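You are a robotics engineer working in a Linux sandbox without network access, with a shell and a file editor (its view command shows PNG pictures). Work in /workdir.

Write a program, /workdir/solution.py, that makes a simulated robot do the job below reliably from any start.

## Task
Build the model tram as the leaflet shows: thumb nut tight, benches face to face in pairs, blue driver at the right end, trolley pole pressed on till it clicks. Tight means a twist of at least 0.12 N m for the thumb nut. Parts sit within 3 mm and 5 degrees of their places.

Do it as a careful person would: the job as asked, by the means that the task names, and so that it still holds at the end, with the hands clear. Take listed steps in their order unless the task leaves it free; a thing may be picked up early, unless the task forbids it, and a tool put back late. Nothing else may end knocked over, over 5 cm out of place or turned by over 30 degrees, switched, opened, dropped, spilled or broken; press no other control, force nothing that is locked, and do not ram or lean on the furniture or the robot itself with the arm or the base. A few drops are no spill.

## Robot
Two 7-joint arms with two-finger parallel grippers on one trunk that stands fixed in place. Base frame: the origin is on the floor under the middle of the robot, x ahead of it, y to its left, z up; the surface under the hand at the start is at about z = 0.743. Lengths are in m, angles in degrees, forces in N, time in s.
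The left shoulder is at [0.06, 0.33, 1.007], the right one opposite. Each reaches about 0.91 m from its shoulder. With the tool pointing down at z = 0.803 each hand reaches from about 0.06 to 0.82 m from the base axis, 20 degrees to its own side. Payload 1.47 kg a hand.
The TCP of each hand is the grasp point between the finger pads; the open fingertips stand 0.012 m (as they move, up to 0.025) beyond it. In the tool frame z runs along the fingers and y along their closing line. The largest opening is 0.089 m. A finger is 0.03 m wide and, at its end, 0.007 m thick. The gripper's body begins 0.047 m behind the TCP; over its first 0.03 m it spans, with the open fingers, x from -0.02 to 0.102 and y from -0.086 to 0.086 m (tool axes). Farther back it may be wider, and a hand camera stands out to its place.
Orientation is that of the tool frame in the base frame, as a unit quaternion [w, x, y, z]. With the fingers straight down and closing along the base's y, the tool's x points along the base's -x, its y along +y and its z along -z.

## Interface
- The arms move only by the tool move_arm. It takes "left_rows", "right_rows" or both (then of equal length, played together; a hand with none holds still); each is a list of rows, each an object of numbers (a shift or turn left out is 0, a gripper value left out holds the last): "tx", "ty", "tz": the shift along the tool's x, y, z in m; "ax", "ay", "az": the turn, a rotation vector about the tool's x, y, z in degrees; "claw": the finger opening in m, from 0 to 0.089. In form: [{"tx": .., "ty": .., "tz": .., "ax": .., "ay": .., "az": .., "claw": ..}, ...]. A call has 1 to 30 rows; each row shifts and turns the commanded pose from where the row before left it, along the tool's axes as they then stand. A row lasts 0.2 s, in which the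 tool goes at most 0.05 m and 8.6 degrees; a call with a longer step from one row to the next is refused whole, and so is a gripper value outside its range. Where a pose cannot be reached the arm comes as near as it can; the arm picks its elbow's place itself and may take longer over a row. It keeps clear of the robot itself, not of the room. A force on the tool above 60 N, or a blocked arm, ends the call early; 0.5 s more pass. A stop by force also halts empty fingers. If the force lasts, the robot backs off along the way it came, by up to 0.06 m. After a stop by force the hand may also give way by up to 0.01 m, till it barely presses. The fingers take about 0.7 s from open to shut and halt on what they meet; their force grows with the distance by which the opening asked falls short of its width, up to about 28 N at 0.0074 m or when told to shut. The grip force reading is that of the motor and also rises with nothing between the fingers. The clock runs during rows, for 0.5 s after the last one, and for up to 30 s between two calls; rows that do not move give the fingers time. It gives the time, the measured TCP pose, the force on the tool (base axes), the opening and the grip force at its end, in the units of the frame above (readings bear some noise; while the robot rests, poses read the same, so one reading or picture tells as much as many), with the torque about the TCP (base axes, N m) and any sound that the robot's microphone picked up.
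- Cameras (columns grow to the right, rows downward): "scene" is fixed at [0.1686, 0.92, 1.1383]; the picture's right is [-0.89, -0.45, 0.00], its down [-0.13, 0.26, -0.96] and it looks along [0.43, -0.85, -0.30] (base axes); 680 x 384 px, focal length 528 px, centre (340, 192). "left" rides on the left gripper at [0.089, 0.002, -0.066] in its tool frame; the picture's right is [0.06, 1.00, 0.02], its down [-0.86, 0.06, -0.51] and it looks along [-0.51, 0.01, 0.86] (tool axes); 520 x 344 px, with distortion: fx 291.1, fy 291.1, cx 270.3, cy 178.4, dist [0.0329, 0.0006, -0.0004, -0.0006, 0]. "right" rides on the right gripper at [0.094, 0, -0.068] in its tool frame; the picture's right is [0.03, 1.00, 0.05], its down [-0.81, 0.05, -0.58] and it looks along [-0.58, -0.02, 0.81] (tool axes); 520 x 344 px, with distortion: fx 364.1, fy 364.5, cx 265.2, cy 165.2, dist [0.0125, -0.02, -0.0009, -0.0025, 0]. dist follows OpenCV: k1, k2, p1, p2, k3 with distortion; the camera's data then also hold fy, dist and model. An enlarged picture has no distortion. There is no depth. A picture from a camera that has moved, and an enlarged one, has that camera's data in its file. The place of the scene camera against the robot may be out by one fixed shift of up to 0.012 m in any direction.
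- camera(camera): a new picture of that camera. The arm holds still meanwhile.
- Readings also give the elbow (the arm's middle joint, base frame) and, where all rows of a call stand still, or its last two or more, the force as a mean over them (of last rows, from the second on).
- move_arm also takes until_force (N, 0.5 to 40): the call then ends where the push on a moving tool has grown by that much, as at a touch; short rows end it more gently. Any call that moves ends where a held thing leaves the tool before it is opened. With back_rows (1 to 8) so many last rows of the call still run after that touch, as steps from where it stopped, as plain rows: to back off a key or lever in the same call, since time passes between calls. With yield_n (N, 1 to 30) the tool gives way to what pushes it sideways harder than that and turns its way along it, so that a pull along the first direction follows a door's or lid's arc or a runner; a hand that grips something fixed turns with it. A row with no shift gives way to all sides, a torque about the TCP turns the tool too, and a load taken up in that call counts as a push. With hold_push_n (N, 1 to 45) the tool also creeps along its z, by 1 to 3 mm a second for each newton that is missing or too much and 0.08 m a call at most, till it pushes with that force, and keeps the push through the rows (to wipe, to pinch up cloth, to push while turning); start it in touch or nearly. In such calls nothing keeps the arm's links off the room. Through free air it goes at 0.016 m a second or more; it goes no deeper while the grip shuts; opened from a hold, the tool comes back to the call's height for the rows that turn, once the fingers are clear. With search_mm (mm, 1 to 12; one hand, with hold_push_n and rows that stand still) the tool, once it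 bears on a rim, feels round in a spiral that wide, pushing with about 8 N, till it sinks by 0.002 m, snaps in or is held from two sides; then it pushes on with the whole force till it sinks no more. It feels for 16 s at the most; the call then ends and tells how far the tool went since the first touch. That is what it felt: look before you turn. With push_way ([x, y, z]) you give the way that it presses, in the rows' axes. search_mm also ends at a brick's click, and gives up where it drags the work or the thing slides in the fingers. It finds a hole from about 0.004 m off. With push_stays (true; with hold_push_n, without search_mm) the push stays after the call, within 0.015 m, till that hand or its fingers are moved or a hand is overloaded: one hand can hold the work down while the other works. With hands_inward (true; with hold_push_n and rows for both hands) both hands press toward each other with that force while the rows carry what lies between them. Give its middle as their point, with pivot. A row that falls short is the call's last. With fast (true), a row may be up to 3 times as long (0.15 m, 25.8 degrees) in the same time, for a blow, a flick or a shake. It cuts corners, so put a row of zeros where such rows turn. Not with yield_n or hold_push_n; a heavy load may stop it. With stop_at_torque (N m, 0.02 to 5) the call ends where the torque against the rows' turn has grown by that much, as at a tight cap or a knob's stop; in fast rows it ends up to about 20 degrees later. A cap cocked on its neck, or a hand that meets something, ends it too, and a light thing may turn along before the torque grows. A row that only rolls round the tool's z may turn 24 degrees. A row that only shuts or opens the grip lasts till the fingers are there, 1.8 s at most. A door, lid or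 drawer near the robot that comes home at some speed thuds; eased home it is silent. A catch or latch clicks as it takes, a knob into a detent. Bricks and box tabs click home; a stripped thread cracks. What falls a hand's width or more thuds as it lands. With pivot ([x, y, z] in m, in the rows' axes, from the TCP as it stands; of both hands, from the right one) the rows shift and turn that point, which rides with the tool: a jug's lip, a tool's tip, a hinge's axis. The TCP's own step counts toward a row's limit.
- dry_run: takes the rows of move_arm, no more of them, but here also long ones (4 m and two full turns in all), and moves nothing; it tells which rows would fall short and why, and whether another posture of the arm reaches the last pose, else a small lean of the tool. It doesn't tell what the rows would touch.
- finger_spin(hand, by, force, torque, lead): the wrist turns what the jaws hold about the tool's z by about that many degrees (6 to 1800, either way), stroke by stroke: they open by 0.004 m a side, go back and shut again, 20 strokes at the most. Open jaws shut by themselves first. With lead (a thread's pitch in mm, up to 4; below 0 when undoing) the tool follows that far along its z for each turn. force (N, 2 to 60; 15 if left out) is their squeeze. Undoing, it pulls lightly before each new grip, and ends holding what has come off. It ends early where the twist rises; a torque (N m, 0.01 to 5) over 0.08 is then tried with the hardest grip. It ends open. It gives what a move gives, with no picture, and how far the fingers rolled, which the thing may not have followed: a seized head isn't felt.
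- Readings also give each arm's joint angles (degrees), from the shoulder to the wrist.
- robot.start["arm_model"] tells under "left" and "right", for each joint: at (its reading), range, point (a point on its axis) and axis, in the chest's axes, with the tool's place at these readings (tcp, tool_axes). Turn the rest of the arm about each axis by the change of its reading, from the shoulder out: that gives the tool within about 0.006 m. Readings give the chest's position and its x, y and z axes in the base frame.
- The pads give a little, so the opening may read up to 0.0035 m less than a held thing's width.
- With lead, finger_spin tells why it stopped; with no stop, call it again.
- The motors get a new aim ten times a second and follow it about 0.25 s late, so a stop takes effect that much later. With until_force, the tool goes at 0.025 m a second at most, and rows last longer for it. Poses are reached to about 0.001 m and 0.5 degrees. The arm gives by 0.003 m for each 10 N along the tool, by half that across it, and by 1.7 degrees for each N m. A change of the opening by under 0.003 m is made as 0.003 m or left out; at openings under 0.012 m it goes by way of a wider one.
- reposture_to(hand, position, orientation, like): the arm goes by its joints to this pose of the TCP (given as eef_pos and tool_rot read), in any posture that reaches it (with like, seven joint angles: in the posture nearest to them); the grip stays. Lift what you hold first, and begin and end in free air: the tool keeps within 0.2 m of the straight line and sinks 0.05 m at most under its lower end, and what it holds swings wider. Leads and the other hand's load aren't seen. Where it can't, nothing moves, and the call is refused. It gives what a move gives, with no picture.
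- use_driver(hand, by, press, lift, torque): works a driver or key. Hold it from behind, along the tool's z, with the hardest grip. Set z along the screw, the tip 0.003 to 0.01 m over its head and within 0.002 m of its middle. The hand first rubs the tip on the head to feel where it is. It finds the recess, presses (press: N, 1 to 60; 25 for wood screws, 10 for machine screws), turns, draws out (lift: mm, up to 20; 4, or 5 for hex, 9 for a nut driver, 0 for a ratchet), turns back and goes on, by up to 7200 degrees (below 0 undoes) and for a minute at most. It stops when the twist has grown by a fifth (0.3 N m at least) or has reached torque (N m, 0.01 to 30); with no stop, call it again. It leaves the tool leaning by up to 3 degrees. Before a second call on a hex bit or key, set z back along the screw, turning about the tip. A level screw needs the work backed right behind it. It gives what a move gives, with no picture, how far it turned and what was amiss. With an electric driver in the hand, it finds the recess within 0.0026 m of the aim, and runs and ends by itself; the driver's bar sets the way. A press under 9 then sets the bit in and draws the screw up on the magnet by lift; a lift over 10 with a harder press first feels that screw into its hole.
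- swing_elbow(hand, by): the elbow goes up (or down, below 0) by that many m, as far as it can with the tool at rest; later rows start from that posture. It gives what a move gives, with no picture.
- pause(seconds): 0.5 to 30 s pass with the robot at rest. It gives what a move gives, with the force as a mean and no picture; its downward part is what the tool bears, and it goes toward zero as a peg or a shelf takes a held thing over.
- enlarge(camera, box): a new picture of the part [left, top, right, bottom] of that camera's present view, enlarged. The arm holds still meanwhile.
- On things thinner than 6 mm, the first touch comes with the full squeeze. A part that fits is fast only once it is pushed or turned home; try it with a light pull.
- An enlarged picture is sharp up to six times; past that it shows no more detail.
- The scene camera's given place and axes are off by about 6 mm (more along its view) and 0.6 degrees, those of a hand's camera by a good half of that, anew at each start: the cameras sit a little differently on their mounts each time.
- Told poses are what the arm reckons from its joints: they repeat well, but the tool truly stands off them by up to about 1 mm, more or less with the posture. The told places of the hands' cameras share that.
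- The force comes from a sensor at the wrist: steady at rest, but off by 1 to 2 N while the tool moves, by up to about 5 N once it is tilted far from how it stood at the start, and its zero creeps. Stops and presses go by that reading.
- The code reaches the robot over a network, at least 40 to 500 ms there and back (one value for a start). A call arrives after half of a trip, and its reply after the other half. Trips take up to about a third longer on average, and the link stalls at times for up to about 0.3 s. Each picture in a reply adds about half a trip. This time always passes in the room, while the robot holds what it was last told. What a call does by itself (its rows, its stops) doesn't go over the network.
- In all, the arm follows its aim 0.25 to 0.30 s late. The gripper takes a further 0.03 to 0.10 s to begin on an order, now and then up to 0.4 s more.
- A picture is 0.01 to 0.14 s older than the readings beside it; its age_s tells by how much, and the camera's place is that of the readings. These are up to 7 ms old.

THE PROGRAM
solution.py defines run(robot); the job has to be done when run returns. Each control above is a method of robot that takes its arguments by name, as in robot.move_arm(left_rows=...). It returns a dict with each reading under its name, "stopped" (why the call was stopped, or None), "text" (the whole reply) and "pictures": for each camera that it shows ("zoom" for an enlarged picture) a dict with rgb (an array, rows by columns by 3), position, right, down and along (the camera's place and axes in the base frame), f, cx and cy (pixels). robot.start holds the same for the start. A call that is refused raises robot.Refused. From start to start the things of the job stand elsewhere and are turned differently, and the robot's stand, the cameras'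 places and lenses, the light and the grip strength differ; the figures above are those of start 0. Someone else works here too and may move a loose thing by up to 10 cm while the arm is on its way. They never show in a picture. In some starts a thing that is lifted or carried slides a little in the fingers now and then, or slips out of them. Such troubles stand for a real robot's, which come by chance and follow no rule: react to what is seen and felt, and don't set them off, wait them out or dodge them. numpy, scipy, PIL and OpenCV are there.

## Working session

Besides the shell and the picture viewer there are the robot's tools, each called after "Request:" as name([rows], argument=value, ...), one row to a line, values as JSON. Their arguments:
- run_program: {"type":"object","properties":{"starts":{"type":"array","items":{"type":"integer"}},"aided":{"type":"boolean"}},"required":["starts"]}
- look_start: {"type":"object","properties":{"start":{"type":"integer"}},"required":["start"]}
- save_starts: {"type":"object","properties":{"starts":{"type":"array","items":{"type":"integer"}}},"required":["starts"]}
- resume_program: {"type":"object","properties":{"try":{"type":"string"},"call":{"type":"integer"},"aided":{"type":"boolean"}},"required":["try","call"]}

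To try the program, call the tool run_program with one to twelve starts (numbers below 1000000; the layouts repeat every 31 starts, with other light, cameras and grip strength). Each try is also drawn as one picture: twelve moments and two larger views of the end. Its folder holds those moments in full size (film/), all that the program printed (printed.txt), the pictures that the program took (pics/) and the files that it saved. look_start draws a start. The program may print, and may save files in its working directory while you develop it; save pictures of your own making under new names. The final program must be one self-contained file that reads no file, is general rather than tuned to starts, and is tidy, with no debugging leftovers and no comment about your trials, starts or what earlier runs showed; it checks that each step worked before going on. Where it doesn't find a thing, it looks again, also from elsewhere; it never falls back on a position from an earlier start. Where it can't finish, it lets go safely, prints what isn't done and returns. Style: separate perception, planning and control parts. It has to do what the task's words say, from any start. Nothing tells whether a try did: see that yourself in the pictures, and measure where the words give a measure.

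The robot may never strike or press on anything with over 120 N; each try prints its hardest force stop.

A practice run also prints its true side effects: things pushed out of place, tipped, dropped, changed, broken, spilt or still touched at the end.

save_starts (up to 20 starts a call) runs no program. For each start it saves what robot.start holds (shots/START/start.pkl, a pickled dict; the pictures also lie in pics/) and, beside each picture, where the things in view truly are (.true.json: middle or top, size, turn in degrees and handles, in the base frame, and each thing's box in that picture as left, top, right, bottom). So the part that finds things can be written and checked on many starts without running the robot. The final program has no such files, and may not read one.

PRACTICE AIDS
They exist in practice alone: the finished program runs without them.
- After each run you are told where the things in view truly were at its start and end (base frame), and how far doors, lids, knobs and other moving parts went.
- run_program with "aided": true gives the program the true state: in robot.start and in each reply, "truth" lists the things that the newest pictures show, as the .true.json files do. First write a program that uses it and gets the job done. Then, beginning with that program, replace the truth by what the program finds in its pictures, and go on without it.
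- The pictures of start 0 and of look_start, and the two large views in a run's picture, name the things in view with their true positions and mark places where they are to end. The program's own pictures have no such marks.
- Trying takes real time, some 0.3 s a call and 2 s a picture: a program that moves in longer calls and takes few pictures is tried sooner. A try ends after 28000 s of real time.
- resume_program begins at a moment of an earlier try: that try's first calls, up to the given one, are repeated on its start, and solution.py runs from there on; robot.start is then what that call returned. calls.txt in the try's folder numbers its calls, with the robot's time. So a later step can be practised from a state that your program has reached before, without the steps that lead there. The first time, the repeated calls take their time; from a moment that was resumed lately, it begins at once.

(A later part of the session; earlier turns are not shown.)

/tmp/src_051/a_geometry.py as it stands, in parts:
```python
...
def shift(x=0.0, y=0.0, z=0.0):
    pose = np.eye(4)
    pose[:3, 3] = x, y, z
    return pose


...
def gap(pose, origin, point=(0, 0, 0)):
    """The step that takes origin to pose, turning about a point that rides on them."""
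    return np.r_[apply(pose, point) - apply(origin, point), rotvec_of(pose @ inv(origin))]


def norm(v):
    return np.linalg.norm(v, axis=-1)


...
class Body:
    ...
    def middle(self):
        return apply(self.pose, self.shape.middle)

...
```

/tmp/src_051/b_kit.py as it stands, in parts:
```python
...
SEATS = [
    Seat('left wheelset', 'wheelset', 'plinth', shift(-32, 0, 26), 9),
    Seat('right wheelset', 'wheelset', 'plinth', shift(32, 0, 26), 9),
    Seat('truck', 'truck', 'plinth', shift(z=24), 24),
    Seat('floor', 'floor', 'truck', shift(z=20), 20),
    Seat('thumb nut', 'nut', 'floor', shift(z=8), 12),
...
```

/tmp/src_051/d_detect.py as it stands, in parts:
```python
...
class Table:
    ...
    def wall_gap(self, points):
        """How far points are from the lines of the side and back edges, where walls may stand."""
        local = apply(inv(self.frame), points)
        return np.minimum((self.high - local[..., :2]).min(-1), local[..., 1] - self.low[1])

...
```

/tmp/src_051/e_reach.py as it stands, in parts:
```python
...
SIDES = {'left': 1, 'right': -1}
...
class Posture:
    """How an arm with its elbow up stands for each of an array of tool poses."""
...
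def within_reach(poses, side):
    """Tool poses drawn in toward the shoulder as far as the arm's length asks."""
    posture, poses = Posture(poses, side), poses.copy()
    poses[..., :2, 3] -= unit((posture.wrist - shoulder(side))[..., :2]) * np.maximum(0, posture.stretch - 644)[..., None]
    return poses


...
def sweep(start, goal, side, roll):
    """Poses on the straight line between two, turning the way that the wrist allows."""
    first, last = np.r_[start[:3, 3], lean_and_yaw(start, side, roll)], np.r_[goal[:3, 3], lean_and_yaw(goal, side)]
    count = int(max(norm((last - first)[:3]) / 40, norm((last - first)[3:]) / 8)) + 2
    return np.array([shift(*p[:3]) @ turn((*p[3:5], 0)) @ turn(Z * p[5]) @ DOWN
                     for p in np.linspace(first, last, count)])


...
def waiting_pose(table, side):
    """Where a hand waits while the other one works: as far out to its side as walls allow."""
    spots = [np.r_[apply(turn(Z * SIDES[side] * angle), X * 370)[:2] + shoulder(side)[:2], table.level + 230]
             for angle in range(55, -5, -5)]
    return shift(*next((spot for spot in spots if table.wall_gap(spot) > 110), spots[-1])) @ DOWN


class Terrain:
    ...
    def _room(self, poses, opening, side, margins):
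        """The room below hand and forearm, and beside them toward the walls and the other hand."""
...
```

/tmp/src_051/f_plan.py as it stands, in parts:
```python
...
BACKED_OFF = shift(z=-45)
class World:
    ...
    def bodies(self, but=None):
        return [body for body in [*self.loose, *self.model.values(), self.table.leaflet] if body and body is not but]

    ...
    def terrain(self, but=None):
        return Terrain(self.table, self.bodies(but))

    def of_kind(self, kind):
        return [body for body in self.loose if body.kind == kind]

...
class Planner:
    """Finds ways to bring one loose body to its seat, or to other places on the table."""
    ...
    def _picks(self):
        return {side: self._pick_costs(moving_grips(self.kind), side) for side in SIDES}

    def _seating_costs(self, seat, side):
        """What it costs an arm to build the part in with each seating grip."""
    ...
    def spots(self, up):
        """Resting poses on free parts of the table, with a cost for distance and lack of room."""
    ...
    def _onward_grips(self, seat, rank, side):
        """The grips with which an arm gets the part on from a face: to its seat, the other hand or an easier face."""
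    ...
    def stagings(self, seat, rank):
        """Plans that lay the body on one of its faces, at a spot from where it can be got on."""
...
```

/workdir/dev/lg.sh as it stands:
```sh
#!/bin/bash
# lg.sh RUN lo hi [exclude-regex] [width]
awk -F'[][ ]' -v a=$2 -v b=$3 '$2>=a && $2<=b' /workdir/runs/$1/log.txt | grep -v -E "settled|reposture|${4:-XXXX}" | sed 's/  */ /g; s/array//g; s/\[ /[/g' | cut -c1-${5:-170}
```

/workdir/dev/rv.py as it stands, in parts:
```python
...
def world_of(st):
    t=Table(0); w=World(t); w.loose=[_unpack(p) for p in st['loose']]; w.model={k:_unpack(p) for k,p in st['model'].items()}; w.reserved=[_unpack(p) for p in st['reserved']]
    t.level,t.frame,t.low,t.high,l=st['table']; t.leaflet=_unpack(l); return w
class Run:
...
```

```bash
cd /workdir && dev/lg.sh 051_start133 655 770 'fit check_load' 210 | head -40; sed -n 150,339p src/b_kit.py
```

```text
[655 1096s] felt True 4.64 above goal; xy [-0.92 0.08] F [-0.4 -0.2 0. ]
[655 1096s] HEIGHT driver -0.40 F [-0.4 -0.2 0. ] T [0.22 -0.16 -0.01] off [0.44 -0.96 -0.4 ]
[658 1099s] fit _is_seated floor q=0.85 n=249 [-1.28 -0.8 -0.2 -0. 0. -0.34]
[658 1099s] fit <genexpr> driver q=0.83 n=204 [0.39 0. -0.35 0. -0. -0.07]
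[658 1099s] fit <genexpr> driver q=0.85 n=193 [0.54 0.27 -0.66 0.12 -0.13 -0.51]
[658 1099s] PLAN passenger right passenger [617. -234. 762.] cost 30.7 w12 lean 30 up [0. -0. 1.] [777. -130. 749.] [0. -1. 0.] to 60
[666 1122s] fit _fit_or_forget passenger q=0.84 n=293 [-0.24 1.89 -0.48 0. -0. -0. ]
[670 1128s] grasp 12.2/12 [-0.18 0. -0.6 -0. -0.16 -0. ] [-0.3 1. -0.1]
[679 1144s] felt True 9.16 above goal; xy [0.05 0.25] F [0.2 0.1 1.4]
[679 1144s] note passenger [760. -120. 749.] 60 [0. -1. 0.]
[694 1165s] PIN passenger [760. -120. 749.] 12 (([761., -120., 749.]), ([1. , -0. , 0.01])) 0.87
[694 1165s] PLAN passenger right passenger [761. -120. 749.] cost 24.6 w12 lean 14 up [1. -0. 0.] [770. -63. 749.] [1. 0. 0.] to 15
[698 1176s] fit _fit_or_forget passenger q=0.62 n=364 [0.11 0.14 -0.02 -0. -0. 0.51]
[702 1182s] grasp 11.8/12 [-0.6 0. -0.15 -0. -0.32 0. ] [0.1 1.3 2.2]
[709 1193s] felt True 5.26 above goal; xy [0.32 0.5 ] F [-0.1 0.5 0.3]
[709 1193s] note passenger [760. -80. 749.] 60 [1. 0. 0.]
[711 1196s] PLAN passenger right passenger [760. -80. 749.] cost 24.4 w12 lean 15 up [1. 0. 0.] [777. -130. 749.] [1. 0. 0.] to 15
[715 1201s] fit _fit_or_forget passenger q=0.71 n=356 [-0.45 -0.23 -0.12 0. -0. 0.02]
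[719 1207s] grasp 11.8/12 [-0.62 0. -0.2 -0. 0. -0. ] [-0.4 0.7 0.4]
[726 1218s] felt True 5.89 above goal; xy [0.02 -0.31] F [-0.7 0.1 0.3]
[726 1218s] note passenger [760. -120. 749.] -30 [1. 0. 0.]
[728 1220s] PLAN passenger right passenger [760. -120. 749.] cost 24.6 w12 lean 15 up [1. 0. 0.] [770. -63. 749.] [1. 0. 0.] to 15
[732 1226s] fit _fit_or_forget passenger q=0.64 n=363 [0.37 0.14 0.04 -0. -0. 0.55]
[736 1232s] grasp 12.2/12 [0.32 0. 0.09 -0. 0.03 0. ] [0.1 1.4 2.2]
[743 1243s] felt True 5.10 above goal; xy [0.23 0.06] F [-0.6 0.8 0.7]
[743 1243s] note passenger [760. -80. 749.] 60 [1. 0. 0.]
[745 1246s] PLAN passenger right passenger [760. -80. 749.] cost 24.4 w12 lean 15 up [1. 0. 0.] [777. -130. 749.] [1. 0. 0.] to 15
[749 1251s] fit _fit_or_forget passenger q=0.68 n=362 [0.34 0.24 -0.11 0. -0. 0.15]
[754 1259s] grasp 11.8/12 [-0.89 0. 0.65 -0. 0.03 0. ] [-0.4 0.7 -0.4]
[761 1270s] felt True 6.08 above goal; xy [0.33 0.24] F [-0.4 0.4 0.5]
[761 1270s] note passenger [760. -120. 749.] -30 [1. 0. 0.]
[763 1272s] PLAN passenger right passenger [760. -120. 749.] cost 24.6 w12 lean 15 up [1. 0. 0.] [770. -63. 749.] [1. 0. 0.] to 15
[767 1278s] fit _fit_or_forget passenger q=0.64 n=360 [-0.09 -0.46 0.02 -0. -0. 0.42]
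    'full rack': [stocked_rack(*ways) for ways in itertools.product((0, 180), repeat=2)],
    'rack': [stocked_rack(*ways) for ways in itertools.product((0, 180, None), repeat=2) if None in ways],
    **{kind: [scaled(SHAPES[kind], scale) for scale in (0.88, 0.94, 1, 1.06, 1.12)] for kind in ('tray', 'peg')},
}
COUNTS = {'plinth': 1, 'floor': 1, 'roof': 1, 'side': 2, 'rack': 1, 'full rack': 1, 'truck': 1, 'tray': 1, 'cab': 2,
          'peg': 1, 'wheelset': 2, 'pole': 1, 'bench': 4, 'box': 2, 'nut': 1, 'driver': 1, 'passenger': 1}
FIXTURES = ('leaflet', 'rack', 'tray', 'peg', 'stray')
FIGURES = ('driver', 'passenger')
ROUND = ('nut', *FIGURES)
ONE_WAY = ('bench', 'side', 'cab', 'pole')
SQUAT = ('nut', 'bench', 'box')

# The directions of a fallen part that may point up, in the order of how hard it is to right the part from there.
LYING_UPS = {
    'truck': [Y, unit(0.24 * Y - Z)], 'floor': [-Z], 'roof': [unit(0.59 * Y - Z)], 'nut': [X, -Z], 'driver': [X],
    'passenger': [X], 'bench': [-X, Y, -Y, X], 'cab': [X, -X, Y, -Y, -Z], 'box': [Y, X, -Z],
    'side': [unit(Y - 0.04 * Z), unit(-Y - 0.08 * Z)],
    'pole': [*[unit(np.array([0.17, end, 0.02])) for end in ENDS], unit(-0.45 * X - 0.89 * Z)],
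}


def usual_ups(kind):
    """The directions of a thing that point up while it rests in its usual way."""
    return LYING_UPS[kind][:2] if kind == 'pole' else [Z]


def faces(kind):
    return [Z, *LYING_UPS.get(kind, ())]


def resting(kind, up, yaw, spot):
    """The pose of a thing that rests with its middle over a spot."""
    shape, pose = SHAPES[kind], turn(Z * yaw) @ turn(swing(up, Z))
    return shift(*(spot - np.r_[apply(pose, shape.middle)[:2], apply(pose, shape.hull)[:, 2].min()])) @ pose


def likenesses(kind):
    """The turns that leave a part as it is."""
    if kind in ROUND:
        return [turn(Z * angle) for angle in range(0, 360, 30)]
    if kind == 'wheelset':
        return [turn(Z * end) @ turn(Y * roll) for end in (0, 180) for roll in range(0, 360, 15)]
    return [np.eye(4)] if kind in ONE_WAY else [np.eye(4), turn(Z * 180)]


def releases(kind, up):
    """The poses, against one at rest, in which a part may be let go, with their costs; squat parts tip home."""
    rest, found = resting(kind, up, 0, np.zeros(3)), {}
    tilts = [20 * end * axis for end in ENDS for axis in (X, Y) if kind in SQUAT]
    for tilt, likeness in itertools.product([np.zeros(3), *tilts], likenesses(kind)):
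        pose = turn(tilt) @ rest @ likeness
        pose = shift(z=-Body(kind, pose).hull[:, 2].min()) @ pose
        found.setdefault(tuple(pose[2, :3].round(2)), (norm(tilt) / 4, inv(rest) @ pose))
    return list(found.values())


def at_rest(body, level):
    """A fitted pose, spun level where the part is round, and put on the table where it is all but there."""
    pose, shape = body.pose, body.shape
    if body.kind in ROUND and (body.kind in FIGURES or abs(pose[2, 2]) < 0.9):
        pose = pose @ turn(Z * heading(pose[2]))
    if body.kind == 'wheelset':
        pose = pose @ turn(Y * heading(pose[2, [2, 0]]))
    if apply(pose, shape.hull)[:, 2].min() > level + 2.5:
        return pose
    if pose[2, 2] > 0 and norm(pose[2, :2]) * shape.radius < 1.5:
        pose = nudge(pose, np.r_[0, 0, 0, swing(pose[:3, 2], Z)], body.middle)
    return shift(z=level - apply(pose, shape.hull)[:, 2].min()) @ pose


def sits_at(body, place):
    """Whether a part is well within the allowed distance and angle of a place."""
    miss = gap(inv(place) @ body.pose, np.eye(4), body.shape.middle)
    counted = (1, 1, 0) if body.kind in ROUND else (1, 0, 1) if body.kind == 'wheelset' else (1, 1, 1)
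    return norm(miss[:3]) < 2.5 and norm(miss[3:] * counted) < 4


# Where a face tells a thing's front from its back: the marked strip and a plain one, as (xs, y, zs).
MARKS = {
    'plinth': ((np.linspace(-26, 26, 27), -55, (4, 6, 8)), (np.r_[-100:-40:4, 40:100:4], -55, (4, 6, 8))),
    'side': ((np.linspace(-55, 55, 40), -3, (23.7, 24.7)), (np.linspace(-55, 55, 40), -3, (15, 18))),
}
ABOUT_FACE = {'plinth': turn(Z * 180), 'side': shift(y=-2) @ turn(Z * 180)}

AROUND = [apply(turn(Z * angle), Y) for angle in range(0, 180, 30)]


def across(width, axes, xs=(0,), ys=(0,), zs=(0,)):
    """Where fingers can take a part: the points between the pads, their closing lines, and the width there."""
    return [(np.array(point), axis, width) for *point, axis in itertools.product(xs, ys, zs, axes)]


PINCHES = {
    'plinth': across(20, [Y], zs=[33]) + across(26, [X], zs=[33]),
    'wheelset': across(52, [Y]) + across(21.8, [X], ys=(-15, 15)),
    'truck': across(50, [Y], (0, -40, 40), zs=(6, 13)) + across(20, [Z], (-44, 44), (-21, 21), [10]),
    'floor': across(58, [Y], (0, -45, 45, -85, 85), zs=[4]) + across(8, [Z], (-74, 74), (-25, 25), [4]),
    'nut': across(20.3, AROUND, zs=(5, 8.5, 12)),
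    'bench': across(24, [Y], [-3], zs=[13]) + across(24, [Y], [-6], zs=[19]) + across(24, [Y], [6], zs=[11])
    + across(16, [X], ys=(0, -8, 8), zs=[10]),
    **dict.fromkeys(FIGURES, across(12, AROUND, zs=(17, 21)) + across(39, [Z], zs=[19.5])),
    'side': across(4, [Y], (0, -42, 42), [-1], [47]) + across(10, [Y], (-42, 42), zs=[2.4])
    + across(56, [unit(Z - 0.08 * Y)], (0, -42, 42, -58, 58), [-1], [28]) + across(56, [unit(Z + 0.04 * Y)], (0, -42, 42, -58, 58), zs=[28]),
    'cab': across(48, [Y], zs=(8, 21, 48)) + across(22, [X], ys=(-19, 19), zs=(8, 21, 48)),
    'roof': across(56, [Y], (0, -40, 40, -80, 80), zs=[9]) + across(38.3, [Y], (0, -40, 40), zs=[2.3])
    + across(7, [Z], (-45, 45), (-24, 24), [9.5]) + across(6, AROUND, zs=[28.3]),
    'box': across(26, [Y], zs=[10]) + across(26, [Y], (-4.5, 4.5), zs=(1.5, 14.7)) + across(12, [X], ys=(0, -8, 8), zs=(4, 11)),
    'pole': [(apply(POLE_ROD, Z * along), (POLE_ROD @ turn(Z * roll))[:3, 1], 2.3)
             for along in (28, 40, 47) for roll in (-55, -25, -8, 0, 8, 25, 55, 90)] + across(24, AROUND, zs=[7]),
}

# The grip from above with which a part is built in: where the fingertips end, and the width along y.
SEATING_GRIPS = {
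    'wheelset': ((0, 0, -7), 52), 'truck': ((0, 0, 6), 50), 'floor': ((0, 0, 1.3), 58), 'nut': ((0, 0, 5), 20.3),
    'bench': ((0, 0, 7.5), 24), 'driver': ((7.5, 0, 12), 12), 'passenger': ((7.5, 0, 12), 12),
    'side': ((0, -1, 35), 4), 'cab': ((0, 0, 22), 48), 'roof': ((0, 0, 4), 56), 'box': ((0, 0, 7.5), 26),
    'pole': ((5, 0, 3), 24),
}

# How high above its seat a part stays till it is turned or pressed home.
LOOSE_HEIGHTS = {'nut': 6.2, 'pole': 1.5}

# The part that, once it is built in, keeps a kind of part from being knocked out.
SECURED_BY = {'wheelset': 'truck', 'truck': 'floor', 'floor': 'thumb nut', 'nut': 'thumb nut',
              'bench': 'roof', 'driver': 'roof', 'passenger': 'roof'}

# Free spots on the plinth where a fingertip can hold it down.
PLINTH_CORNERS = list(itertools.product((-123, 123), (-48, 48), [12]))


def is_grip_usable(kind, slip):
    """Whether the fingers still clear a part's neighbours after it slid by a step, in the tool's axes."""
    return abs(slip[0]) < (3.5 if kind in ROUND else 7) and slip[2] > -2 and abs(slip[4]) < 10


def either_way(*edges):
    return list(itertools.product(*[[(edge, slant), (-edge, slant)] for edge, slant in edges]))


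# A foot enters its pocket aslant. Each way of entry lists the edges that lead, in their order, with their slants.
ENTRIES = {
    'bench': either_way((12 * Y, 7), (8 * X, 10)), 'side': either_way((66 * X, 1.5), (-5 * Y, 12)),
    'cab': either_way((24 * Y, 3.5), (11 * X, 8)), 'box': either_way((13 * Y, 6.5), (6 * X, 13)),
    **dict.fromkeys(FIGURES, [((6 * X, 14),), *either_way((6 * Y, 14))]),
}


def slanted(entry, offsets=(0, 0), shares=(1, 1)):
    """A part's pose against its seat, with each leading edge moved outward and dipped by a share of its slant."""
    pose, corner = np.eye(4), np.zeros(3)
    for (edge, slant), offset, share in zip(entry, offsets, shares):
        pose = shift(*offset * unit(edge)) @ pose @ turn(np.cross(Z, unit(edge)) * slant * share)
        corner = corner + edge
    return shift(*corner) @ pose @ shift(*-corner)


@dataclass(eq=False)
class Seat:
    """Where a part belongs: its pose on an earlier part, and how far it slides down into it."""
    name: str
    kind: str
    base: str
    pose: np.ndarray
    depth: float


def facing(x, y, z, way):
    return shift(x, y, z) @ turn(Z * (0 if way > 0 else 180))


# The leaflet's steps in their order; x runs to the right for one who reads the plinth's nameplate.
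SEATS = [
    Seat('left wheelset', 'wheelset', 'plinth', shift(-32, 0, 26), 9),
    Seat('right wheelset', 'wheelset', 'plinth', shift(32, 0, 26), 9),
    Seat('truck', 'truck', 'plinth', shift(z=24), 24),
    Seat('floor', 'floor', 'truck', shift(z=20), 20),
    Seat('thumb nut', 'nut', 'floor', shift(z=8), 12),
    *[Seat(f'bench {number}', 'bench', 'floor', facing(x, 0, 3, way), 5)
      for number, (x, way) in enumerate(((-54, 1), (-24, -1), (24, 1), (54, -1)), 1)],
    Seat('driver', 'driver', 'floor', facing(74, 0, 3, 1), 5),
    Seat('passenger', 'passenger', 'floor', facing(-74, 0, 3, -1), 5),
    Seat('near side', 'side', 'floor', facing(0, -21, 3, 1), 5),
    Seat('far side', 'side', 'floor', facing(0, 21, 3, -1), 5),
    Seat('right cab', 'cab', 'floor', facing(95, 0, 3, 1), 5),
    Seat('left cab', 'cab', 'floor', facing(-95, 0, 3, -1), 5),
    Seat('roof', 'roof', 'floor', shift(z=53), 6),
    Seat('right destination box', 'box', 'roof', shift(94, 0, 8), 5),
    Seat('left destination box', 'box', 'roof', shift(-94, 0, 8), 5),
    Seat('trolley pole', 'pole', 'roof', shift(z=22.6), 8.4),
]
```

```bash
cd /workdir/dev && cat t26.py; cat > t43.py <<'E'
from rv import *
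R=Run('051_start133'); w=world_of(R.states[658]); seat=[s for s in SEATS if s.name=='passenger'][0]
for o in w.bodies(): print(o.kind,o.middle.round(),end='; ')
b=w.of_kind('passenger')[0]; P=Planner(w,b)
print()
for side in SIDES:
    print(side,'seating',P._seating_costs(seat,side).round(1)); print(' picks',np.isfinite(P._picks[side]).sum(),P._picks[side].min()); g=P._onward_grips(seat,0,side); print(' onward',g.costs.round(1))
goals,costs=P.spots(Z); print(len(goals))
print([ (p.side,round(p.cost,1)) for p in P.stagings(seat,0)])
E
python3 t43.py; dev=1; ./lg.sh 051_start133 140 220 'fit' 200 | head -20
```

```text
from rv import *
def show(p): return p and f"{p.side} {p.body.kind} {p.body.middle.round()} {p.manner} c{p.cost:.1f} w{p.width} lean {angle_between(p.tool[:3,2],-Z):.0f} "+('seat' if p.goal is None else f"{'hand' if p.onward else 'to'} {p.goal[:3,3].round()} {p.goal[2,:3].round(1)}")
for a in sys.argv[1:]:
    name,n=a.split(':'); R=Run(name); n=int(n); w=world_of(R.states[n] if n in R.states else R.meta[n]['state']); seat=[s for s in SEATS if s.name not in w.model][0]; t=time.time()
    print(a,seat.name,[(b.kind,b.middle.round(),b.pose[2,:3].round(2)) for b in w.movable() if w.is_on_model(b)],'->',show(next(next_moves(w,seat),None)),f'{time.time()-t:.0f}s')
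cab [570. -94. 771.]; peg [ 724. -223.  750.]; box [455. 361. 751.]; roof [785. 459. 758.]; tray [481. 436. 746.]; cab [ 840. -214.  771.]; pole [ 689. -259.  752.]; box [ 734. -236.  751.]; passenger [ 617. -234.  762.]; box [ 640. -312.  751.]; rack [582. 344. 747.]; side [604. 341. 775.]; side [560. 346. 775.]; plinth [725. 109. 773.]; wheelset [737. 144. 768.]; wheelset [713.  85. 768.]; truck [725. 114. 779.]; floor [725. 113. 790.]; nut [725. 113. 801.]; bench [745. 163. 804.]; bench [735. 137. 804.]; bench [717.  91. 804.]; bench [706.  63. 804.]; driver [698.  45. 809.]; leaflet [969.  25. 887.]; 
left seating [inf inf inf inf inf inf inf inf inf inf inf inf inf inf inf inf inf inf inf inf inf inf inf inf]
 picks 401 1.6297044094000643
 onward []
right seating [inf inf inf inf inf inf inf inf inf inf inf inf inf inf inf inf inf inf inf inf inf inf inf inf]
 picks 2398 8.959330359659985e-05
 onward []
2047
[]
[147 224s] note rack [582. 344. 747.] 84 [-0. -0. 1.]
[147 224s] note side [604. 341. 775.] 84 [-0. -0. 1.]
[147 224s] note side [560. 346. 775.] -96 [0. 0. 1.]
[151 232s] mark plinth 0.6357873
[151 232s] PLAN None left plinth [675. 28. 774.] cost 0.6 w20 lean 0 up [-0. -0. 1.] [680. 80. 743.] [0. 0. 1.] to 0
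[160 246s] grasp 20.1/20 [-0.29 0. 0.53 0. -0.41 0. ] [-1.5 1.1 0.5]
[166 256s] felt True 5.10 above goal; xy [0.51 0.26] F [-0.4 0. -8.4]
[166 256s] note plinth [680. 80. 775.] -112 [0. 0. 1.]
[168 260s] PLAN left wheelset left wheelset [627. 480. 754.] cost 0.0 w52 lean 0 up [-0. -0. 1.] seat
[180 283s] grasp 52.1/52 [0.15 0. 0.09 0. 0.2 0. ] [0.1 -0.1 -0.4]
[187 295s] SETBACK the model is not where it was 1
[192 310s] felt True 4.15 above goal; xy [0. -0.2] F [0. 0. -0.1]
[192 310s] note wheelset [720. 320. 754.] -120 [0. 0. 1.]
[218 342s] PIN wheelset [720. 320. 754.] 12 (([720., 320., 754.]), ([-0., -0., 1.])) 0.78
[218 342s] PLAN left wheelset left wheelset [720. 320. 754.] cost 1.8 w52 lean 0 up [-0. -0. 1.] seat
```

```bash
cd /workdir && dev/lg.sh 051_start127 1040 1260 'genexpr' 230 | head -60; echo; dev/lg.sh 051_start127 2060 2180 'genexpr|no way' 230 | head -40
```

```text
[1043 1957s] PIN pole [606. -104. 740.] 12 (([607., -105., 740.]), ([0.17, 0.99, 0.01])) 0.84
[1043 1957s] PLAN trolley pole left pole [607. -105. 740.] cost 22.6 w2.3 lean 9 up [0.2 1. 0. ] [580. -131. 744.] [0.2 1. 0. ] to 9
[1050 1988s] fit _fit_or_forget pole q=0.79 n=293 [1.04 -0.57 0.08 0. -0. -0.31]
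[1054 1996s] grasp 4.1/2.3 [0.86 0. 0.9 0. 0.29 -0. ] [-0.8 0.8 0.3]
[1058 2001s] fit check_load pole q=0.78 n=254 [0.67 -0.12 -0.04 -0.07 -0.13 0.68]
[1058 2001s] fit check_load pole q=0.77 n=265 [0.98 -0.16 -0.48 -0.21 0.43 0.83]
[1060 2006s] felt True 5.62 above goal; xy [0.38 -0.09] F [-0.7 0.4 0.6]
[1060 2006s] note pole [601. -160. 740.] 81 [0.17 0.99 0.02]
[1062 2009s] PLAN trolley pole right pole [601. -160. 740.] cost 14.1 w2.3 lean 38 up [0.2 1. 0. ] handover [604. -180. 803.]
[1071 2028s] fit _fit_or_forget pole q=0.68 n=395 [-0.57 -0.51 -0.09 0. 0. 0.19]
[1075 2036s] grasp 4.1/2.3 [-0.22 0. -0.1 -0. -0.23 -0. ] [-0.2 -1.6 0.8]
[1077 2037s] fit check_load pole q=0.76 n=130 [0.15 -0.93 0.29 0.01 -0.38 0.16]
[1077 2037s] fit check_load pole q=0.81 n=132 [-2.76 -0.53 3.17 -0.39 -1.32 -0.22]
[1086 2054s] fit check_load pole q=0.42 n=532 [-0.28 0.61 0.79 -0.1 -0.01 0.01]
[1086 2054s] fit check_load pole q=0.82 n=527 [-0.96 0.49 2.14 -0.42 0.4 0.38]
[1090 2063s] grasp 24.1/24 [0.15 0. 0.01 0. 0.03 0. ] [-0.8 0.4 0.5]
[1096 2071s] fit check_load pole q=0.81 n=484 [-0.09 -0.31 0.02 -0.19 -1.07 0.57]
[1096 2071s] fit check_load pole q=0.81 n=478 [-0.07 -0.3 -0.01 -0.36 -1.16 0.38]
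[1098 2075s] < move_arm heard: thud | stopped in row 11 (left hand): the held thing left the tool; the commanded pose is now the measured one
[1098 2075s] SETBACK the pole slipped out of the fingers 1
[1111 2098s] note pole [569. -30. 741.] -120 [0.22 0.97 0.05]
[1122 2119s] PIN pole [569. -30. 741.] 12 (([568., -28., 750.]), ([-0.69, 0.11, -0.72])) 0.84
[1122 2119s] PLAN trolley pole right pole [568. -28. 750.] cost 12.6 w2.3 lean 14 up [-0.7 0.1 -0.7] handover [721. 52. 825.]
[1126 2139s] fit _fit_or_forget pole q=0.88 n=342 [-0.02 -0.21 -0.04 0. -0. 0.02]
[1133 2152s] SETBACK the fingers did not close on the pole 1
[1149 2181s] note pole [566. -28. 749.] -49 [0.13 -0.99 -0.04]
[1163 2204s] PIN pole [566. -28. 749.] 12 (([567., -27., 750.]), ([-0.69, -0.11, -0.71])) 0.85
[1163 2204s] PLAN trolley pole right pole [567. -27. 750.] cost 13.2 w2.3 lean 14 up [-0.7 -0.1 -0.7] handover [719. 52. 825.]
[1167 2225s] fit _fit_or_forget pole q=0.88 n=345 [0.54 -0.31 -0.03 0. -0. 0. ]
[1174 2238s] SETBACK the fingers did not close on the pole 1
[1189 2266s] note pole [578. -28. 749.] -103 [0.17 0.99 0.01]
[1203 2290s] PIN pole [578. -28. 749.] 12 (([576., -26., 749.]), ([-0.57, 0.56, -0.6 ])) 0.85
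[1203 2290s] PLAN trolley pole right pole [576. -26. 749.] cost 25.5 w24.0 lean 39 up [-0.6 0.6 -0.6] [743. -310. 749.] [-0.5 0. -0.9] to 16
[1208 2312s] fit _fit_or_forget pole q=0.87 n=398 [0.22 -0.36 0.04 0. -0. 0. ]
[1212 2320s] grasp 23.1/24.0 [0.02 0. 1.08 -0. -0.04 0. ] [-0.3 -1.8 0.7]
[1218 2331s] fit check_load pole q=0.82 n=371 [0.23 -0.65 -0.19 0.09 -0.25 -0.59]
[1218 2331s] fit check_load pole q=0.82 n=378 [0.47 -0.69 -0.5 0. -0.01 -0.72]
[1220 2336s] felt True 5.05 above goal; xy [0.24 -0.18] F [-0.2 -1. 0.8]
[1220 2336s] note pole [760. -280. 739.] -120 [-0.45 0. -0.89]
[1236 2361s] PIN pole [760. -280. 739.] 12 (([760., -280., 739.]), ([-0.46, -0. , -0.89])) 0.85
[1236 2361s] PLAN trolley pole right pole [760. -280. 739.] cost 14.4 w2.3 lean 2 up [-0.5 -0. -0.9] handover [719. 12. 817.]
[1242 2379s] fit _fit_or_forget pole q=0.91 n=338 [0.22 0.06 0.11 -0. 0. -0.18]
[1246 2387s] grasp 4.1/2.3 [-0.39 0. -0.25 -0. -0.41 -0. ] [-0.7 -1.8 1. ]
[1248 2389s] fit check_load pole q=0.83 n=268 [0.78 -0.09 0. -0.03 0.25 0.07]
[1248 2389s] fit check_load pole q=0.83 n=265 [3.83 -0.12 -3.13 -0.08 4.2 0.05]
[1252 2397s] < move_arm stopped in row 20 (right hand): the held thing left the tool; the commanded pose is now the measured one
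[1252 2397s] SETBACK the pole slipped out of the fingers 1

[2060 3974s] felt True 4.45 above goal; xy [0.58 -0.33] F [-1.2 1.3 0.4]
[2060 3974s] HEIGHT left destination box -0.55 F [-1.2 1.3 0.4] T [-0.25 -0.17 -0.03] off [0.33 0.42 -0.55]
[2063 3977s] fit _is_seated roof q=0.75 n=303 [-0.32 0.43 -0.91 0. 0. -0.08]
[2063 3977s] PLAN trolley pole right pole [717. 20. 739.] cost 22.3 w24.0 lean 14 up [-0.5 0.1 -0.9] [743. -250. 749.] [-0.5 0. -0.9] to 16
[2073 3999s] fit _fit_or_forget pole q=0.85 n=422 [0.04 -0.49 -0.16 -0. 0. 0.35]
[2077 4007s] grasp 23.1/24.0 [0.73 0. 1.24 -0. 0.09 0. ] [0.6 -1.3 0.9]
[2082 4020s] fit check_load pole q=0.91 n=298 [0.49 0.13 0.24 -0.23 -0.29 -0.11]
[2082 4020s] fit check_load pole q=0.94 n=286 [0.29 0.27 0.56 -0.85 -0.28 -0.16]
[2084 4025s] felt True 4.63 above goal; xy [-0.47 0.08] F [0.3 -0.9 1.5]
[2084 4025s] note pole [760. -280. 739.] 120 [-0.45 0. -0.89]
[2098 4046s] PIN pole [760. -280. 739.] 12 (([760., -280., 739.]), ([-0.46, 0.07, -0.89])) 0.83
[2098 4046s] PLAN trolley pole right pole [760. -280. 739.] cost 18.6 w24.0 lean 5 up [-0.5 0.1 -0.9] [743. -310. 749.] [-0.5 0. -0.9] to 3
[2104 4065s] fit _fit_or_forget pole q=0.95 n=347 [0.17 -0.08 -0.08 0. -0. 0.05]
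[2108 4073s] grasp 24.1/24.0 [-1.11 0. 0.53 0. -0.33 0. ] [0.5 -1. 0.8]
[2114 4086s] fit check_load pole q=0.89 n=428 [0.21 -0.18 0.19 0.02 0.83 0.09]
[2114 4086s] fit check_load pole q=0.85 n=372 [0.88 -0.27 -19.85 -0.12 -34.1 0.16]
[2116 4090s] felt True 4.76 above goal; xy [0.56 0.36] F [0.6 -1. 1.6]
[2116 4090s] note pole [761. -280. 739.] -120 [-0.45 0. -0.89]
[2134 4121s] PIN pole [761. -280. 739.] 12 (([760., -279., 739.]), ([-0.46, -0.01, -0.89])) 0.84
[2134 4121s] PLAN trolley pole right pole [760. -279. 739.] cost 14.5 w2.3 lean 3 up [-0.5 -0. -0.9] handover [719. -108. 817.]
[2140 4139s] fit _fit_or_forget pole q=0.91 n=336 [0.27 0.16 0.07 -0. 0. -0.29]
[2144 4147s] grasp 4.1/2.3 [0.45 0. 0.05 0. 0.13 -0. ] [0.5 -1.5 1. ]
[2146 4148s] fit check_load pole q=0.85 n=262 [-0.3 -0.18 -0.03 -0.03 0.21 0.02]
[2146 4148s] fit check_load pole q=0.85 n=260 [2.21 -0.22 -2.57 -0.12 3.2 -0.02]
[2157 4168s] fit check_load pole q=0.67 n=565 [-1.18 0.8 0.04 -0.06 0.17 -0.67]
[2157 4168s] fit check_load pole q=0.65 n=598 [2.75 0.71 2.65 -0.13 -1.79 -0.57]
[2161 4177s] grasp 24.1/24 [-0.46 0. 0.1 0. -0.08 0. ] [-0.2 0.6 0. ]
[2166 4186s] < move_arm stopped in row 17 (left hand): the held thing left the tool; the commanded pose is now the measured one
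[2179 4214s] END real 4449 cpu 482 elbow -0.484 MB 563
```

```bash
cd /workdir && ls runs/051_start127; sed -n '1127,1134p;2160,2179p' runs/051_start127/calls.txt | cut -c1-260; cat src/e_reach.py
```

```text
calls.txt
film
film.png
log.txt
pics
pins.pkl
printed.txt
solution.py
states.pkl
views.pkl
1127 2141.7 s move_arm
1128 2144.1 s move_arm
1129 2146.1 s move_arm
1130 2147.3 s move_arm
1131 2148.8 s move_arm
1132 2150.0 s move_arm
1133 2151.9 s move_arm
1134 2152.3 s dry_run
2160 4175.1 s move_arm
2161 4176.6 s move_arm
2162 4177.8 s move_arm
2163 4179.6 s move_arm
2164 4181.1 s move_arm
2165 4181.9 s dry_run
2166 4186.2 s move_arm
2167 4186.5 s dry_run
2168 4190.7 s move_arm
2169 4193.9 s move_arm
2170 4194.3 s dry_run
2171 4195.6 s move_arm
2172 4197.7 s reposture_to
2173 4201.9 s move_arm
2174 4205.4 s move_arm
2175 4205.8 s dry_run
2176 4207.1 s move_arm
2177 4208.3 s reposture_to
2178 4211.0 s move_arm
2179 4214.5 s move_arm


# ======================================================================================
# Planning: what an arm reaches, and ways that keep the hand off things
# ======================================================================================

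SIDES = {'left': 1, 'right': -1}
OTHER = {'left': 'right', 'right': 'left'}
WIDEST = 88.5
DOWN = np.diag([1.0, -1.0, -1.0, 1.0])


def shoulder(side):
    return np.array([60.0, 330.0 * SIDES[side], 1007.0])


class Posture:
    """How an arm with its elbow up stands for each of an array of tool poses."""
    UPPER, FORE, FORE_KINK, OFFSET, HAND = 297.7, 351.2, np.radians(12.75), 76.0, 247.0

    def __init__(self, poses, side):
        along = poses[..., :3, 2]
        flange = poses[..., :3, 3] - self.HAND * along - shoulder(side)
        outward = unit(np.cross(along, np.cross(Z, flange)))
        for _ in range(6):
            wrist = flange - self.OFFSET * outward
            length = np.clip(norm(wrist), 100, self.UPPER + self.FORE - 0.01)[..., None]
            dip = np.arccos((length ** 2 + self.FORE ** 2 - self.UPPER ** 2) / (2 * length * self.FORE))
            way, hinge = unit(wrist), unit(np.cross(Z, wrist))
            self.forearm = way * np.cos(dip + self.FORE_KINK) + np.cross(hinge, way) * np.sin(dip + self.FORE_KINK)
            axis = np.cross(self.forearm, along)
            sense = np.where(dot(axis, hinge) < -0.1, -1.0, 1.0)
            outward = unit(outward + 1.5 * unit(np.cross(along, axis * sense)))
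        self.wrist, self.stretch = wrist + shoulder(side), norm(wrist)
        self.bend = (sense * np.degrees(np.arccos(np.clip(dot(self.forearm, along), -1, 1))))[..., 0]
        self.roll = heading((dot(poses[..., :3, 0], outward), dot(poses[..., :3, 1], outward)))[..., 0]
        self.twist = heading((dot(axis * sense, hinge), dot(axis * sense, np.cross(hinge, self.forearm))))[..., 0]

    @property
    def strain(self):
        """Zero in comfort, growing toward the arm's limits, and infinite past them."""
        def past(value, easy, limit):
            return np.maximum(0, (value - easy) / (limit - easy))

        shares = np.array([past(self.stretch, 615, 647), past(self.stretch, 260, 170),
                           past(np.abs(self.roll), 125, 165), past(self.bend, 125, 160)])
        return np.where(shares.max(0) < 1, 3 * (shares ** 2).sum(0) + 3 * np.minimum(1, past(self.bend, 22, 5)), np.inf)


def within_reach(poses, side):
    """Tool poses drawn in toward the shoulder as far as the arm's length asks."""
    posture, poses = Posture(poses, side), poses.copy()
    poses[..., :2, 3] -= unit((posture.wrist - shoulder(side))[..., :2]) * np.maximum(0, posture.stretch - 644)[..., None]
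    return poses


def tip_length(opening):
    """How far the fingertips stand beyond the TCP."""
    return np.sqrt(54.7 ** 2 - (opening / 2 - 9.4) ** 2) - 29.7


def fingers_at(tool, opening):
    return [Body('finger', tool @ turn((0, 0, angle)) @ shift(0, opening / 2, tip_length(opening)))
            for angle in (0, 180)]


def lean_and_yaw(pose, side, roll=None):
    """A tool's lean off the vertical, and its yaw counted on from the middle of the wrist's range."""
    lean = swing(-Z, pose[:3, 2])
    posture = Posture(pose, side)
    near = heading(posture.wrist - shoulder(side)) + (posture.roll if roll is None else roll)
    return np.r_[lean[:2], near + wrap(heading((turn(-lean) @ pose)[:3, 0]) - near)]


def sweep(start, goal, side, roll):
    """Poses on the straight line between two, turning the way that the wrist allows."""
    first, last = np.r_[start[:3, 3], lean_and_yaw(start, side, roll)], np.r_[goal[:3, 3], lean_and_yaw(goal, side)]
    count = int(max(norm((last - first)[:3]) / 40, norm((last - first)[3:]) / 8)) + 2
    return np.array([shift(*p[:3]) @ turn((*p[3:5], 0)) @ turn(Z * p[5]) @ DOWN
                     for p in np.linspace(first, last, count)])


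class Hand:
    """The room that a gripper takes at an opening: as a shape, and as points on fingers, body and wrist."""
    BODY = [block((-22, 30), 106, (-80, -47), 'white'), block(74, 106, (-150, -80), 'white'),
            block((-57, -31), 32, (-122, -80), 'finger'), block((73, 113), 40, (-102, -62), 'finger'),
            Solid([(x, y, z) for x, z in ((37, -120), (37, -140), (85, -90), (85, -105)) for y in (-9, 9)], 'finger')]
    WRIST = rod(96, (-295, -150), 'white', sides=8)

    def __init__(self, opening):
        pieces = [[solid.moved(finger.pose) for finger in fingers_at(np.eye(4), opening)]
                  for solid in SHAPES['finger'].solids]
        self.shape = Shape([*sum(pieces, []), *self.BODY, self.WRIST])
        self.fingers = np.vstack([solid.skin(4) for solid in sum(pieces[:3], [])])
        self.body = np.vstack([solid.skin(14) for solid in pieces[3] + self.BODY])
        self.wrist = self.WRIST.skin(30)


@functools.cache
def hand_at(opening):
    return Hand(min(opening, WIDEST))


def waiting_pose(table, side):
    """Where a hand waits while the other one works: as far out to its side as walls allow."""
    spots = [np.r_[apply(turn(Z * SIDES[side] * angle), X * 370)[:2] + shoulder(side)[:2], table.level + 230]
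             for angle in range(55, -5, -5)]
    return shift(*next((spot for spot in spots if table.wall_gap(spot) > 110), spots[-1])) @ DOWN


class Terrain:
    """The heights of the things on the table, each spread sideways by a few margins."""
    CELL, CORNER, CELLS = 2.0, np.array([0.0, -1000.0]), np.array([700, 1000])
    TALLEST_LOOSE = 60.0

    def __init__(self, table, bodies):
        self.table = table
        self.other_hand = {side: waiting_pose(table, other)[:2, 3] + (20, 0) for side, other in OTHER.items()}
        self.top = np.full(self.CELLS[::-1], table.level, np.float32)
        pieces = [apply(body.pose, solid.points) for body in bodies for solid in body.shape.solids if solid.paint]
        for points in sorted(pieces, key=lambda points: points[:, 2].max()):
            cv2.fillConvexPoly(self.top, cv2.convexHull(self.cells(points)), float(points[:, 2].max()))
        self.spread = {margin: cv2.dilate(self.top, np.ones((margin + 1,) * 2, np.uint8)) for margin in (2, 8, 22, 40)}

    def cells(self, points):
        return np.clip(np.rint((points[..., :2] - self.CORNER) / self.CELL), 0, self.CELLS - 1).astype(np.int32)

    def height(self, points, margin=2):
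        cells = self.cells(points)
        return self.spread[margin][cells[..., 1], cells[..., 0]]

    def above(self, points, margin):
        return (points[..., 2] - self.height(points, margin)).min(-1)

    def free_radius(self, points):
        empty = cv2.distanceTransform((self.top < self.table.level + 1).astype(np.uint8), cv2.DIST_L2, 5)
        cells = self.cells(points)
        return np.minimum(self.CELL * empty[cells[..., 1], cells[..., 0]], self.table.edge_gap(points) - 25)

    def headroom(self, poses, opening, side, margins=(2, 8)):
        """How far tool poses could sink before hand or forearm meet something; far below zero where they cannot be."""
        below, beside = self._room(poses, opening, side, margins)
        return np.where(beside > 0, below, -1000)

    def _room(self, poses, opening, side, margins):
        """The room below hand and forearm, and beside them toward the walls and the other hand."""
        hand, posture = hand_at(round(opening)), Posture(poses, side)
        ring = np.array([(0, 0, -55), *[apply(turn(Z * angle), (55, 0, -35)) for angle in range(0, 360, 45)]])
        arm = np.concatenate([apply_each(poses, hand.wrist),
                              *[(posture.wrist - back * posture.forearm)[..., None, :] + ring for back in (0, 90, 180)]], -2)
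        body = apply_each(poses, hand.body)
        below = np.min([self.above(apply_each(poses, hand.fingers), margins[0]),
                        self.above(body, margins[1]) - 5, self.above(arm, 22) - 10], 0)
        beside = np.min([self.table.wall_gap(body).min(-1) + 10, self.table.wall_gap(arm).min(-1) - 15,
                         *[norm(points[..., :2] - self.other_hand[side]).min(-1) - 115 for points in (body, arm)]], 0)
        return below, beside

    def route(self, arm, goal):
        """Poses from an arm's present one to a goal, or None. They arch over things; a well-held load is kept low."""
        poses, opening, load = sweep(arm.aim, goal, arm.side, arm.roll), arm.opening, arm.load
        room, beside = self._room(poses, opening, arm.side, (22, 22))
        lowest, stays_low = apply_each(poses, hand_at(round(opening)).fingers), load and load.examined
        if load:
            lowest = np.concatenate([lowest, apply_each(poses @ load.pose, load.shape.skin)], -2)
            room = np.minimum(room, self.above(lowest, 40) - 2 - load.shape.radius / 10)
        if len(poses) > 2 and not stays_low:
            room = np.minimum(room, lowest[..., 2].min(-1) - self.table.level - self.TALLEST_LOOSE)
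        if room.min() < -250 or beside.min() < min(0, beside[0]) - 5:
            return None
        needed = maximum_filter1d(poses[:, 2, 3] - room + 14, 3)
        arch = np.minimum(np.maximum.accumulate(needed), np.maximum.accumulate(needed[::-1])[::-1])
        poses[:, 2, 3] = grey_closing(needed, 3) if stays_low and len(poses) > 3 else np.maximum(poses[:, 2, 3], arch)
        poses = within_reach(poses, arm.side)
        return [poses[0], *poses, poses[-1], goal]
```

```bash
cd /workdir/dev && cat > t44.py <<'E'
from rv import *
R=Run('051_start127'); m=[R.meta[n] for n in R.meta if 2150<n<2160 and R.meta[n]['side']=='right'][0]; w=world_of(m['state'])
aim=shift(0,-70,30)@within_reach(m['tool']@BACKED_OFF,'right'); print(aim.round(2)); P=Posture(aim,'right'); print(P.wrist,P.roll,P.bend,P.twist,P.stretch)
T=w.terrain(); goal=waiting_pose(w.table,'right'); poses=sweep(aim,goal,'right',P.roll)
room,beside=T._room(poses,12,'right',(22,22)); print(goal[:3,3]); print(room.round()); print(beside.round()); print(Posture(poses,'right').wrist.round()[::2]); print(w.table.frame,w.table.low,w.table.high,w.table.leaflet.middle)
E
python3 t44.py; grep -n "def wall_gap" -A8 ../src/d_detect.py; python3 rv.py 051_start127 2156-2157
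```

```text
[[  -0.15    0.98    0.09  708.73]
 [   0.18   -0.06    0.98 -226.75]
 [   0.97    0.16   -0.17  891.02]
 [   0.      0.      0.      1.  ]]
[ 628.88 -455.41  981.14] 139.1360796884544 89.26901249279493 -77.84140664080832 583.1132383786268
[ 417.39 -425.76  962.29]
[109. 123. 136. 146. 148. 151. 154. 158. 162. 167. 172. 177. 182. 188. 194. 199. 205.]
[-34. -42. -47. -52. -54. -54. -52. -48. -43. -35. -25. -14.  -3.   8.  21.  35.  50.]
[[ 629. -455.  981.]
 [ 594. -461. 1030.]
 [ 559. -461. 1073.]
 [ 523. -456. 1110.]
 [ 487. -448. 1141.]
 [ 450. -439. 1166.]
 [ 414. -428. 1186.]
 [ 379. -417. 1200.]
 [ 344. -406. 1209.]]
[[  0.99  -0.11   0.   353.29]
 [  0.11   0.99   0.    49.52]
 [  0.     0.     1.   732.29]
 [  0.     0.     0.     1.  ]] [   0.   -593.28] [755.3 708.1] [906.58 269.7  876.79]
373:    def wall_gap(self, points):
374-        """How far points are from the lines of the side and back edges, where walls may stand."""
375-        local = apply(inv(self.frame), points)
376-        return np.minimum((self.high - local[..., :2]).min(-1), local[..., 1] - self.low[1])
377-
378-    def edge_gap(self, points):
379-        return np.minimum(self.wall_gap(points), apply(inv(self.frame), points)[..., 0])
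```

```bash
cd /workdir && awk -F'[][ ]' '$2>=100 && $2<=154' runs/051_start136/log.txt | grep -v "fit \|note" | cut -c1-260; grep TABLE runs/051_start136/log.txt; sed -n '130,140p' runs/051_start136/calls.txt; grep -l "leant" runs/0[345]*/log.txt | xargs grep leant | cut -c1-160; cd dev; cat > t45.py <<'E'
from rv import *
R=Run('051_start136')
last=None
for n,m in sorted(R.meta.items()):
    if 100<n<150 and m['side']=='right' and (last is None or norm(gap(last,m['tool']))>5):
        last=m['tool']; P=Posture(last,'right'); w=world_of(m['state']); print(n,m['tag'],last[:3,3].round(),last[:3,2].round(2),P.wrist.round(),round(float(P.roll)),w.table.wall_gap(P.wrist).round())
E
python3 t45.py
```

```text
[101 141s]    reposture left [  33.   -7.    0.  127.   -5.   55. -105.] from [ -25.   -7.   57.  127.    2.   55. -110.] to [  25.   -8.    7.  119.   -4.   67. -106.] miss [ 0.16 -0.16  0.63] []
[129 194s]    reposture right [ 35.   1.   0.  95. -22.  80. 126.] from [-10.   1.  46.  95. -23.  80. 131.] to [ 38.   4.  -3.  80. -22.  91. 126.] miss [ 0.09 -0.46 -0.48] []
[137 205s]    < move_arm the right forearm leant on something, up to 13 N
[138 208s]    reposture right [  -6.  -40.   -0.  122.   24.   64. -102.] from [ 62. -40. -49. 122. -14.  64. -74.] to [ -23.  -21.   13.  108.   30.   80. -106.] miss [ 0.37 -0.15  0.06] ['the right forearm leant on something, up to 15 N']
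[154 230s]     mark plinth 0.011064509
[154 230s] PLAN None left plinth [687.  77. 769.] cost 0.6 w20 lean 0 up [-0. -0.  1.] [620.  80. 737.] [0. 0. 1.] to 0
[51 74s] TABLE 1.5 [419.82  73.92] [   0.   -609.82] [739.91 672.81] [985.57  73.65 887.5 ]
[98 138s] TABLE 2.0 [421.81  76.51] [   0.  -625.6] [754.02 676.48] [988.98  70.96 881.37]
130 195.0 s move_arm
131 195.1 s enlarge
132 195.5 s enlarge
133 196.7 s enlarge
134 197.7 s dry_run
135 201.5 s move_arm
136 204.3 s move_arm
137 205.3 s move_arm
138 207.8 s reposture_to
139 209.4 s move_arm
140 209.4 s enlarge
runs/034_start4/log.txt:[103 165s]    < move_arm the right forearm leant on something, up to 39 N | hardest press of base, trunk or arm so far: 39 N
runs/034_start4/log.txt:[112 175s]    < move_arm the right forearm leant on something, up to 36 N | hardest press of base, trunk or arm so far: 52 N | stops so 
runs/034_start4/log.txt:[422 660s]    < move_arm the right forearm leant on something, up to 57 N | hardest press of base, trunk or arm so far: 57 N | stops so 
runs/034_start4/log.txt:[426 666s]    < move_arm the right forearm leant on something, up to 27 N | hardest press of base, trunk or arm so far: 78 N | stops so 
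runs/034_start5/log.txt:[642 1079s]    < move_arm the right forearm leant on something, up to 26 N | stops so far: 1, the hardest at 75 N
runs/034_start5/log.txt:[646 1085s]    < move_arm the right forearm leant on something, up to 23 N | stops so far: 1, the hardest at 75 N
runs/035_start4/log.txt:[106 165s]    < move_arm the right forearm leant on something, up to 44 N | hardest press of base, trunk or arm so far: 44 N
runs/035_start4/log.txt:[109 168s]    < move_arm the right upper arm leant on something, up to 28 N | hardest press of base, trunk or arm so far: 65 N | stops s
runs/036_start36/log.txt:[814 1428s]    < move_arm the right forearm leant on something, up to 26 N | stops so far: 1 | stopped in row 12 (right hand): the arm 
runs/036_start36/log.txt:[816 1430s]    < move_arm the right forearm leant on something, up to 9 N | stops so far: 1
runs/036_start36/log.txt:[817 1431s]    reposture right [   9.    0.    0.  113.    0.   46. -121.] from [ -35.   41.   52.  113.   26.   46. -109.] to [ -25.  
runs/038_start36/log.txt:[813 1433s]    < move_arm the right forearm leant on something, up to 16 N | stops so far: 1
runs/038_start36/log.txt:[815 1435s]    < move_arm the right forearm leant on something, up to 14 N | stops so far: 1
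runs/048_start107/log.txt:[1135 1853s]    < move_arm the left upper arm leant on something, up to 20 N | heard: thud, thud, thud, thud | stops so far: 1, the ha
runs/051_start136/log.txt:[137 205s]    < move_arm the right forearm leant on something, up to 13 N
runs/051_start136/log.txt:[138 208s]    reposture right [  -6.  -40.   -0.  122.   24.   64. -102.] from [ 62. -40. -49. 122. -14.  64. -74.] to [ -23.  -21.   
131 scan [ 521. -117. 1120.] [ 0.28 -0.26 -0.92] [ 392. -100. 1343.] -130 450.0
140 scan [ 487. -281. 1114.] [ 0.27  0.37 -0.89] [ 347. -355. 1318.] 105 197.0
```

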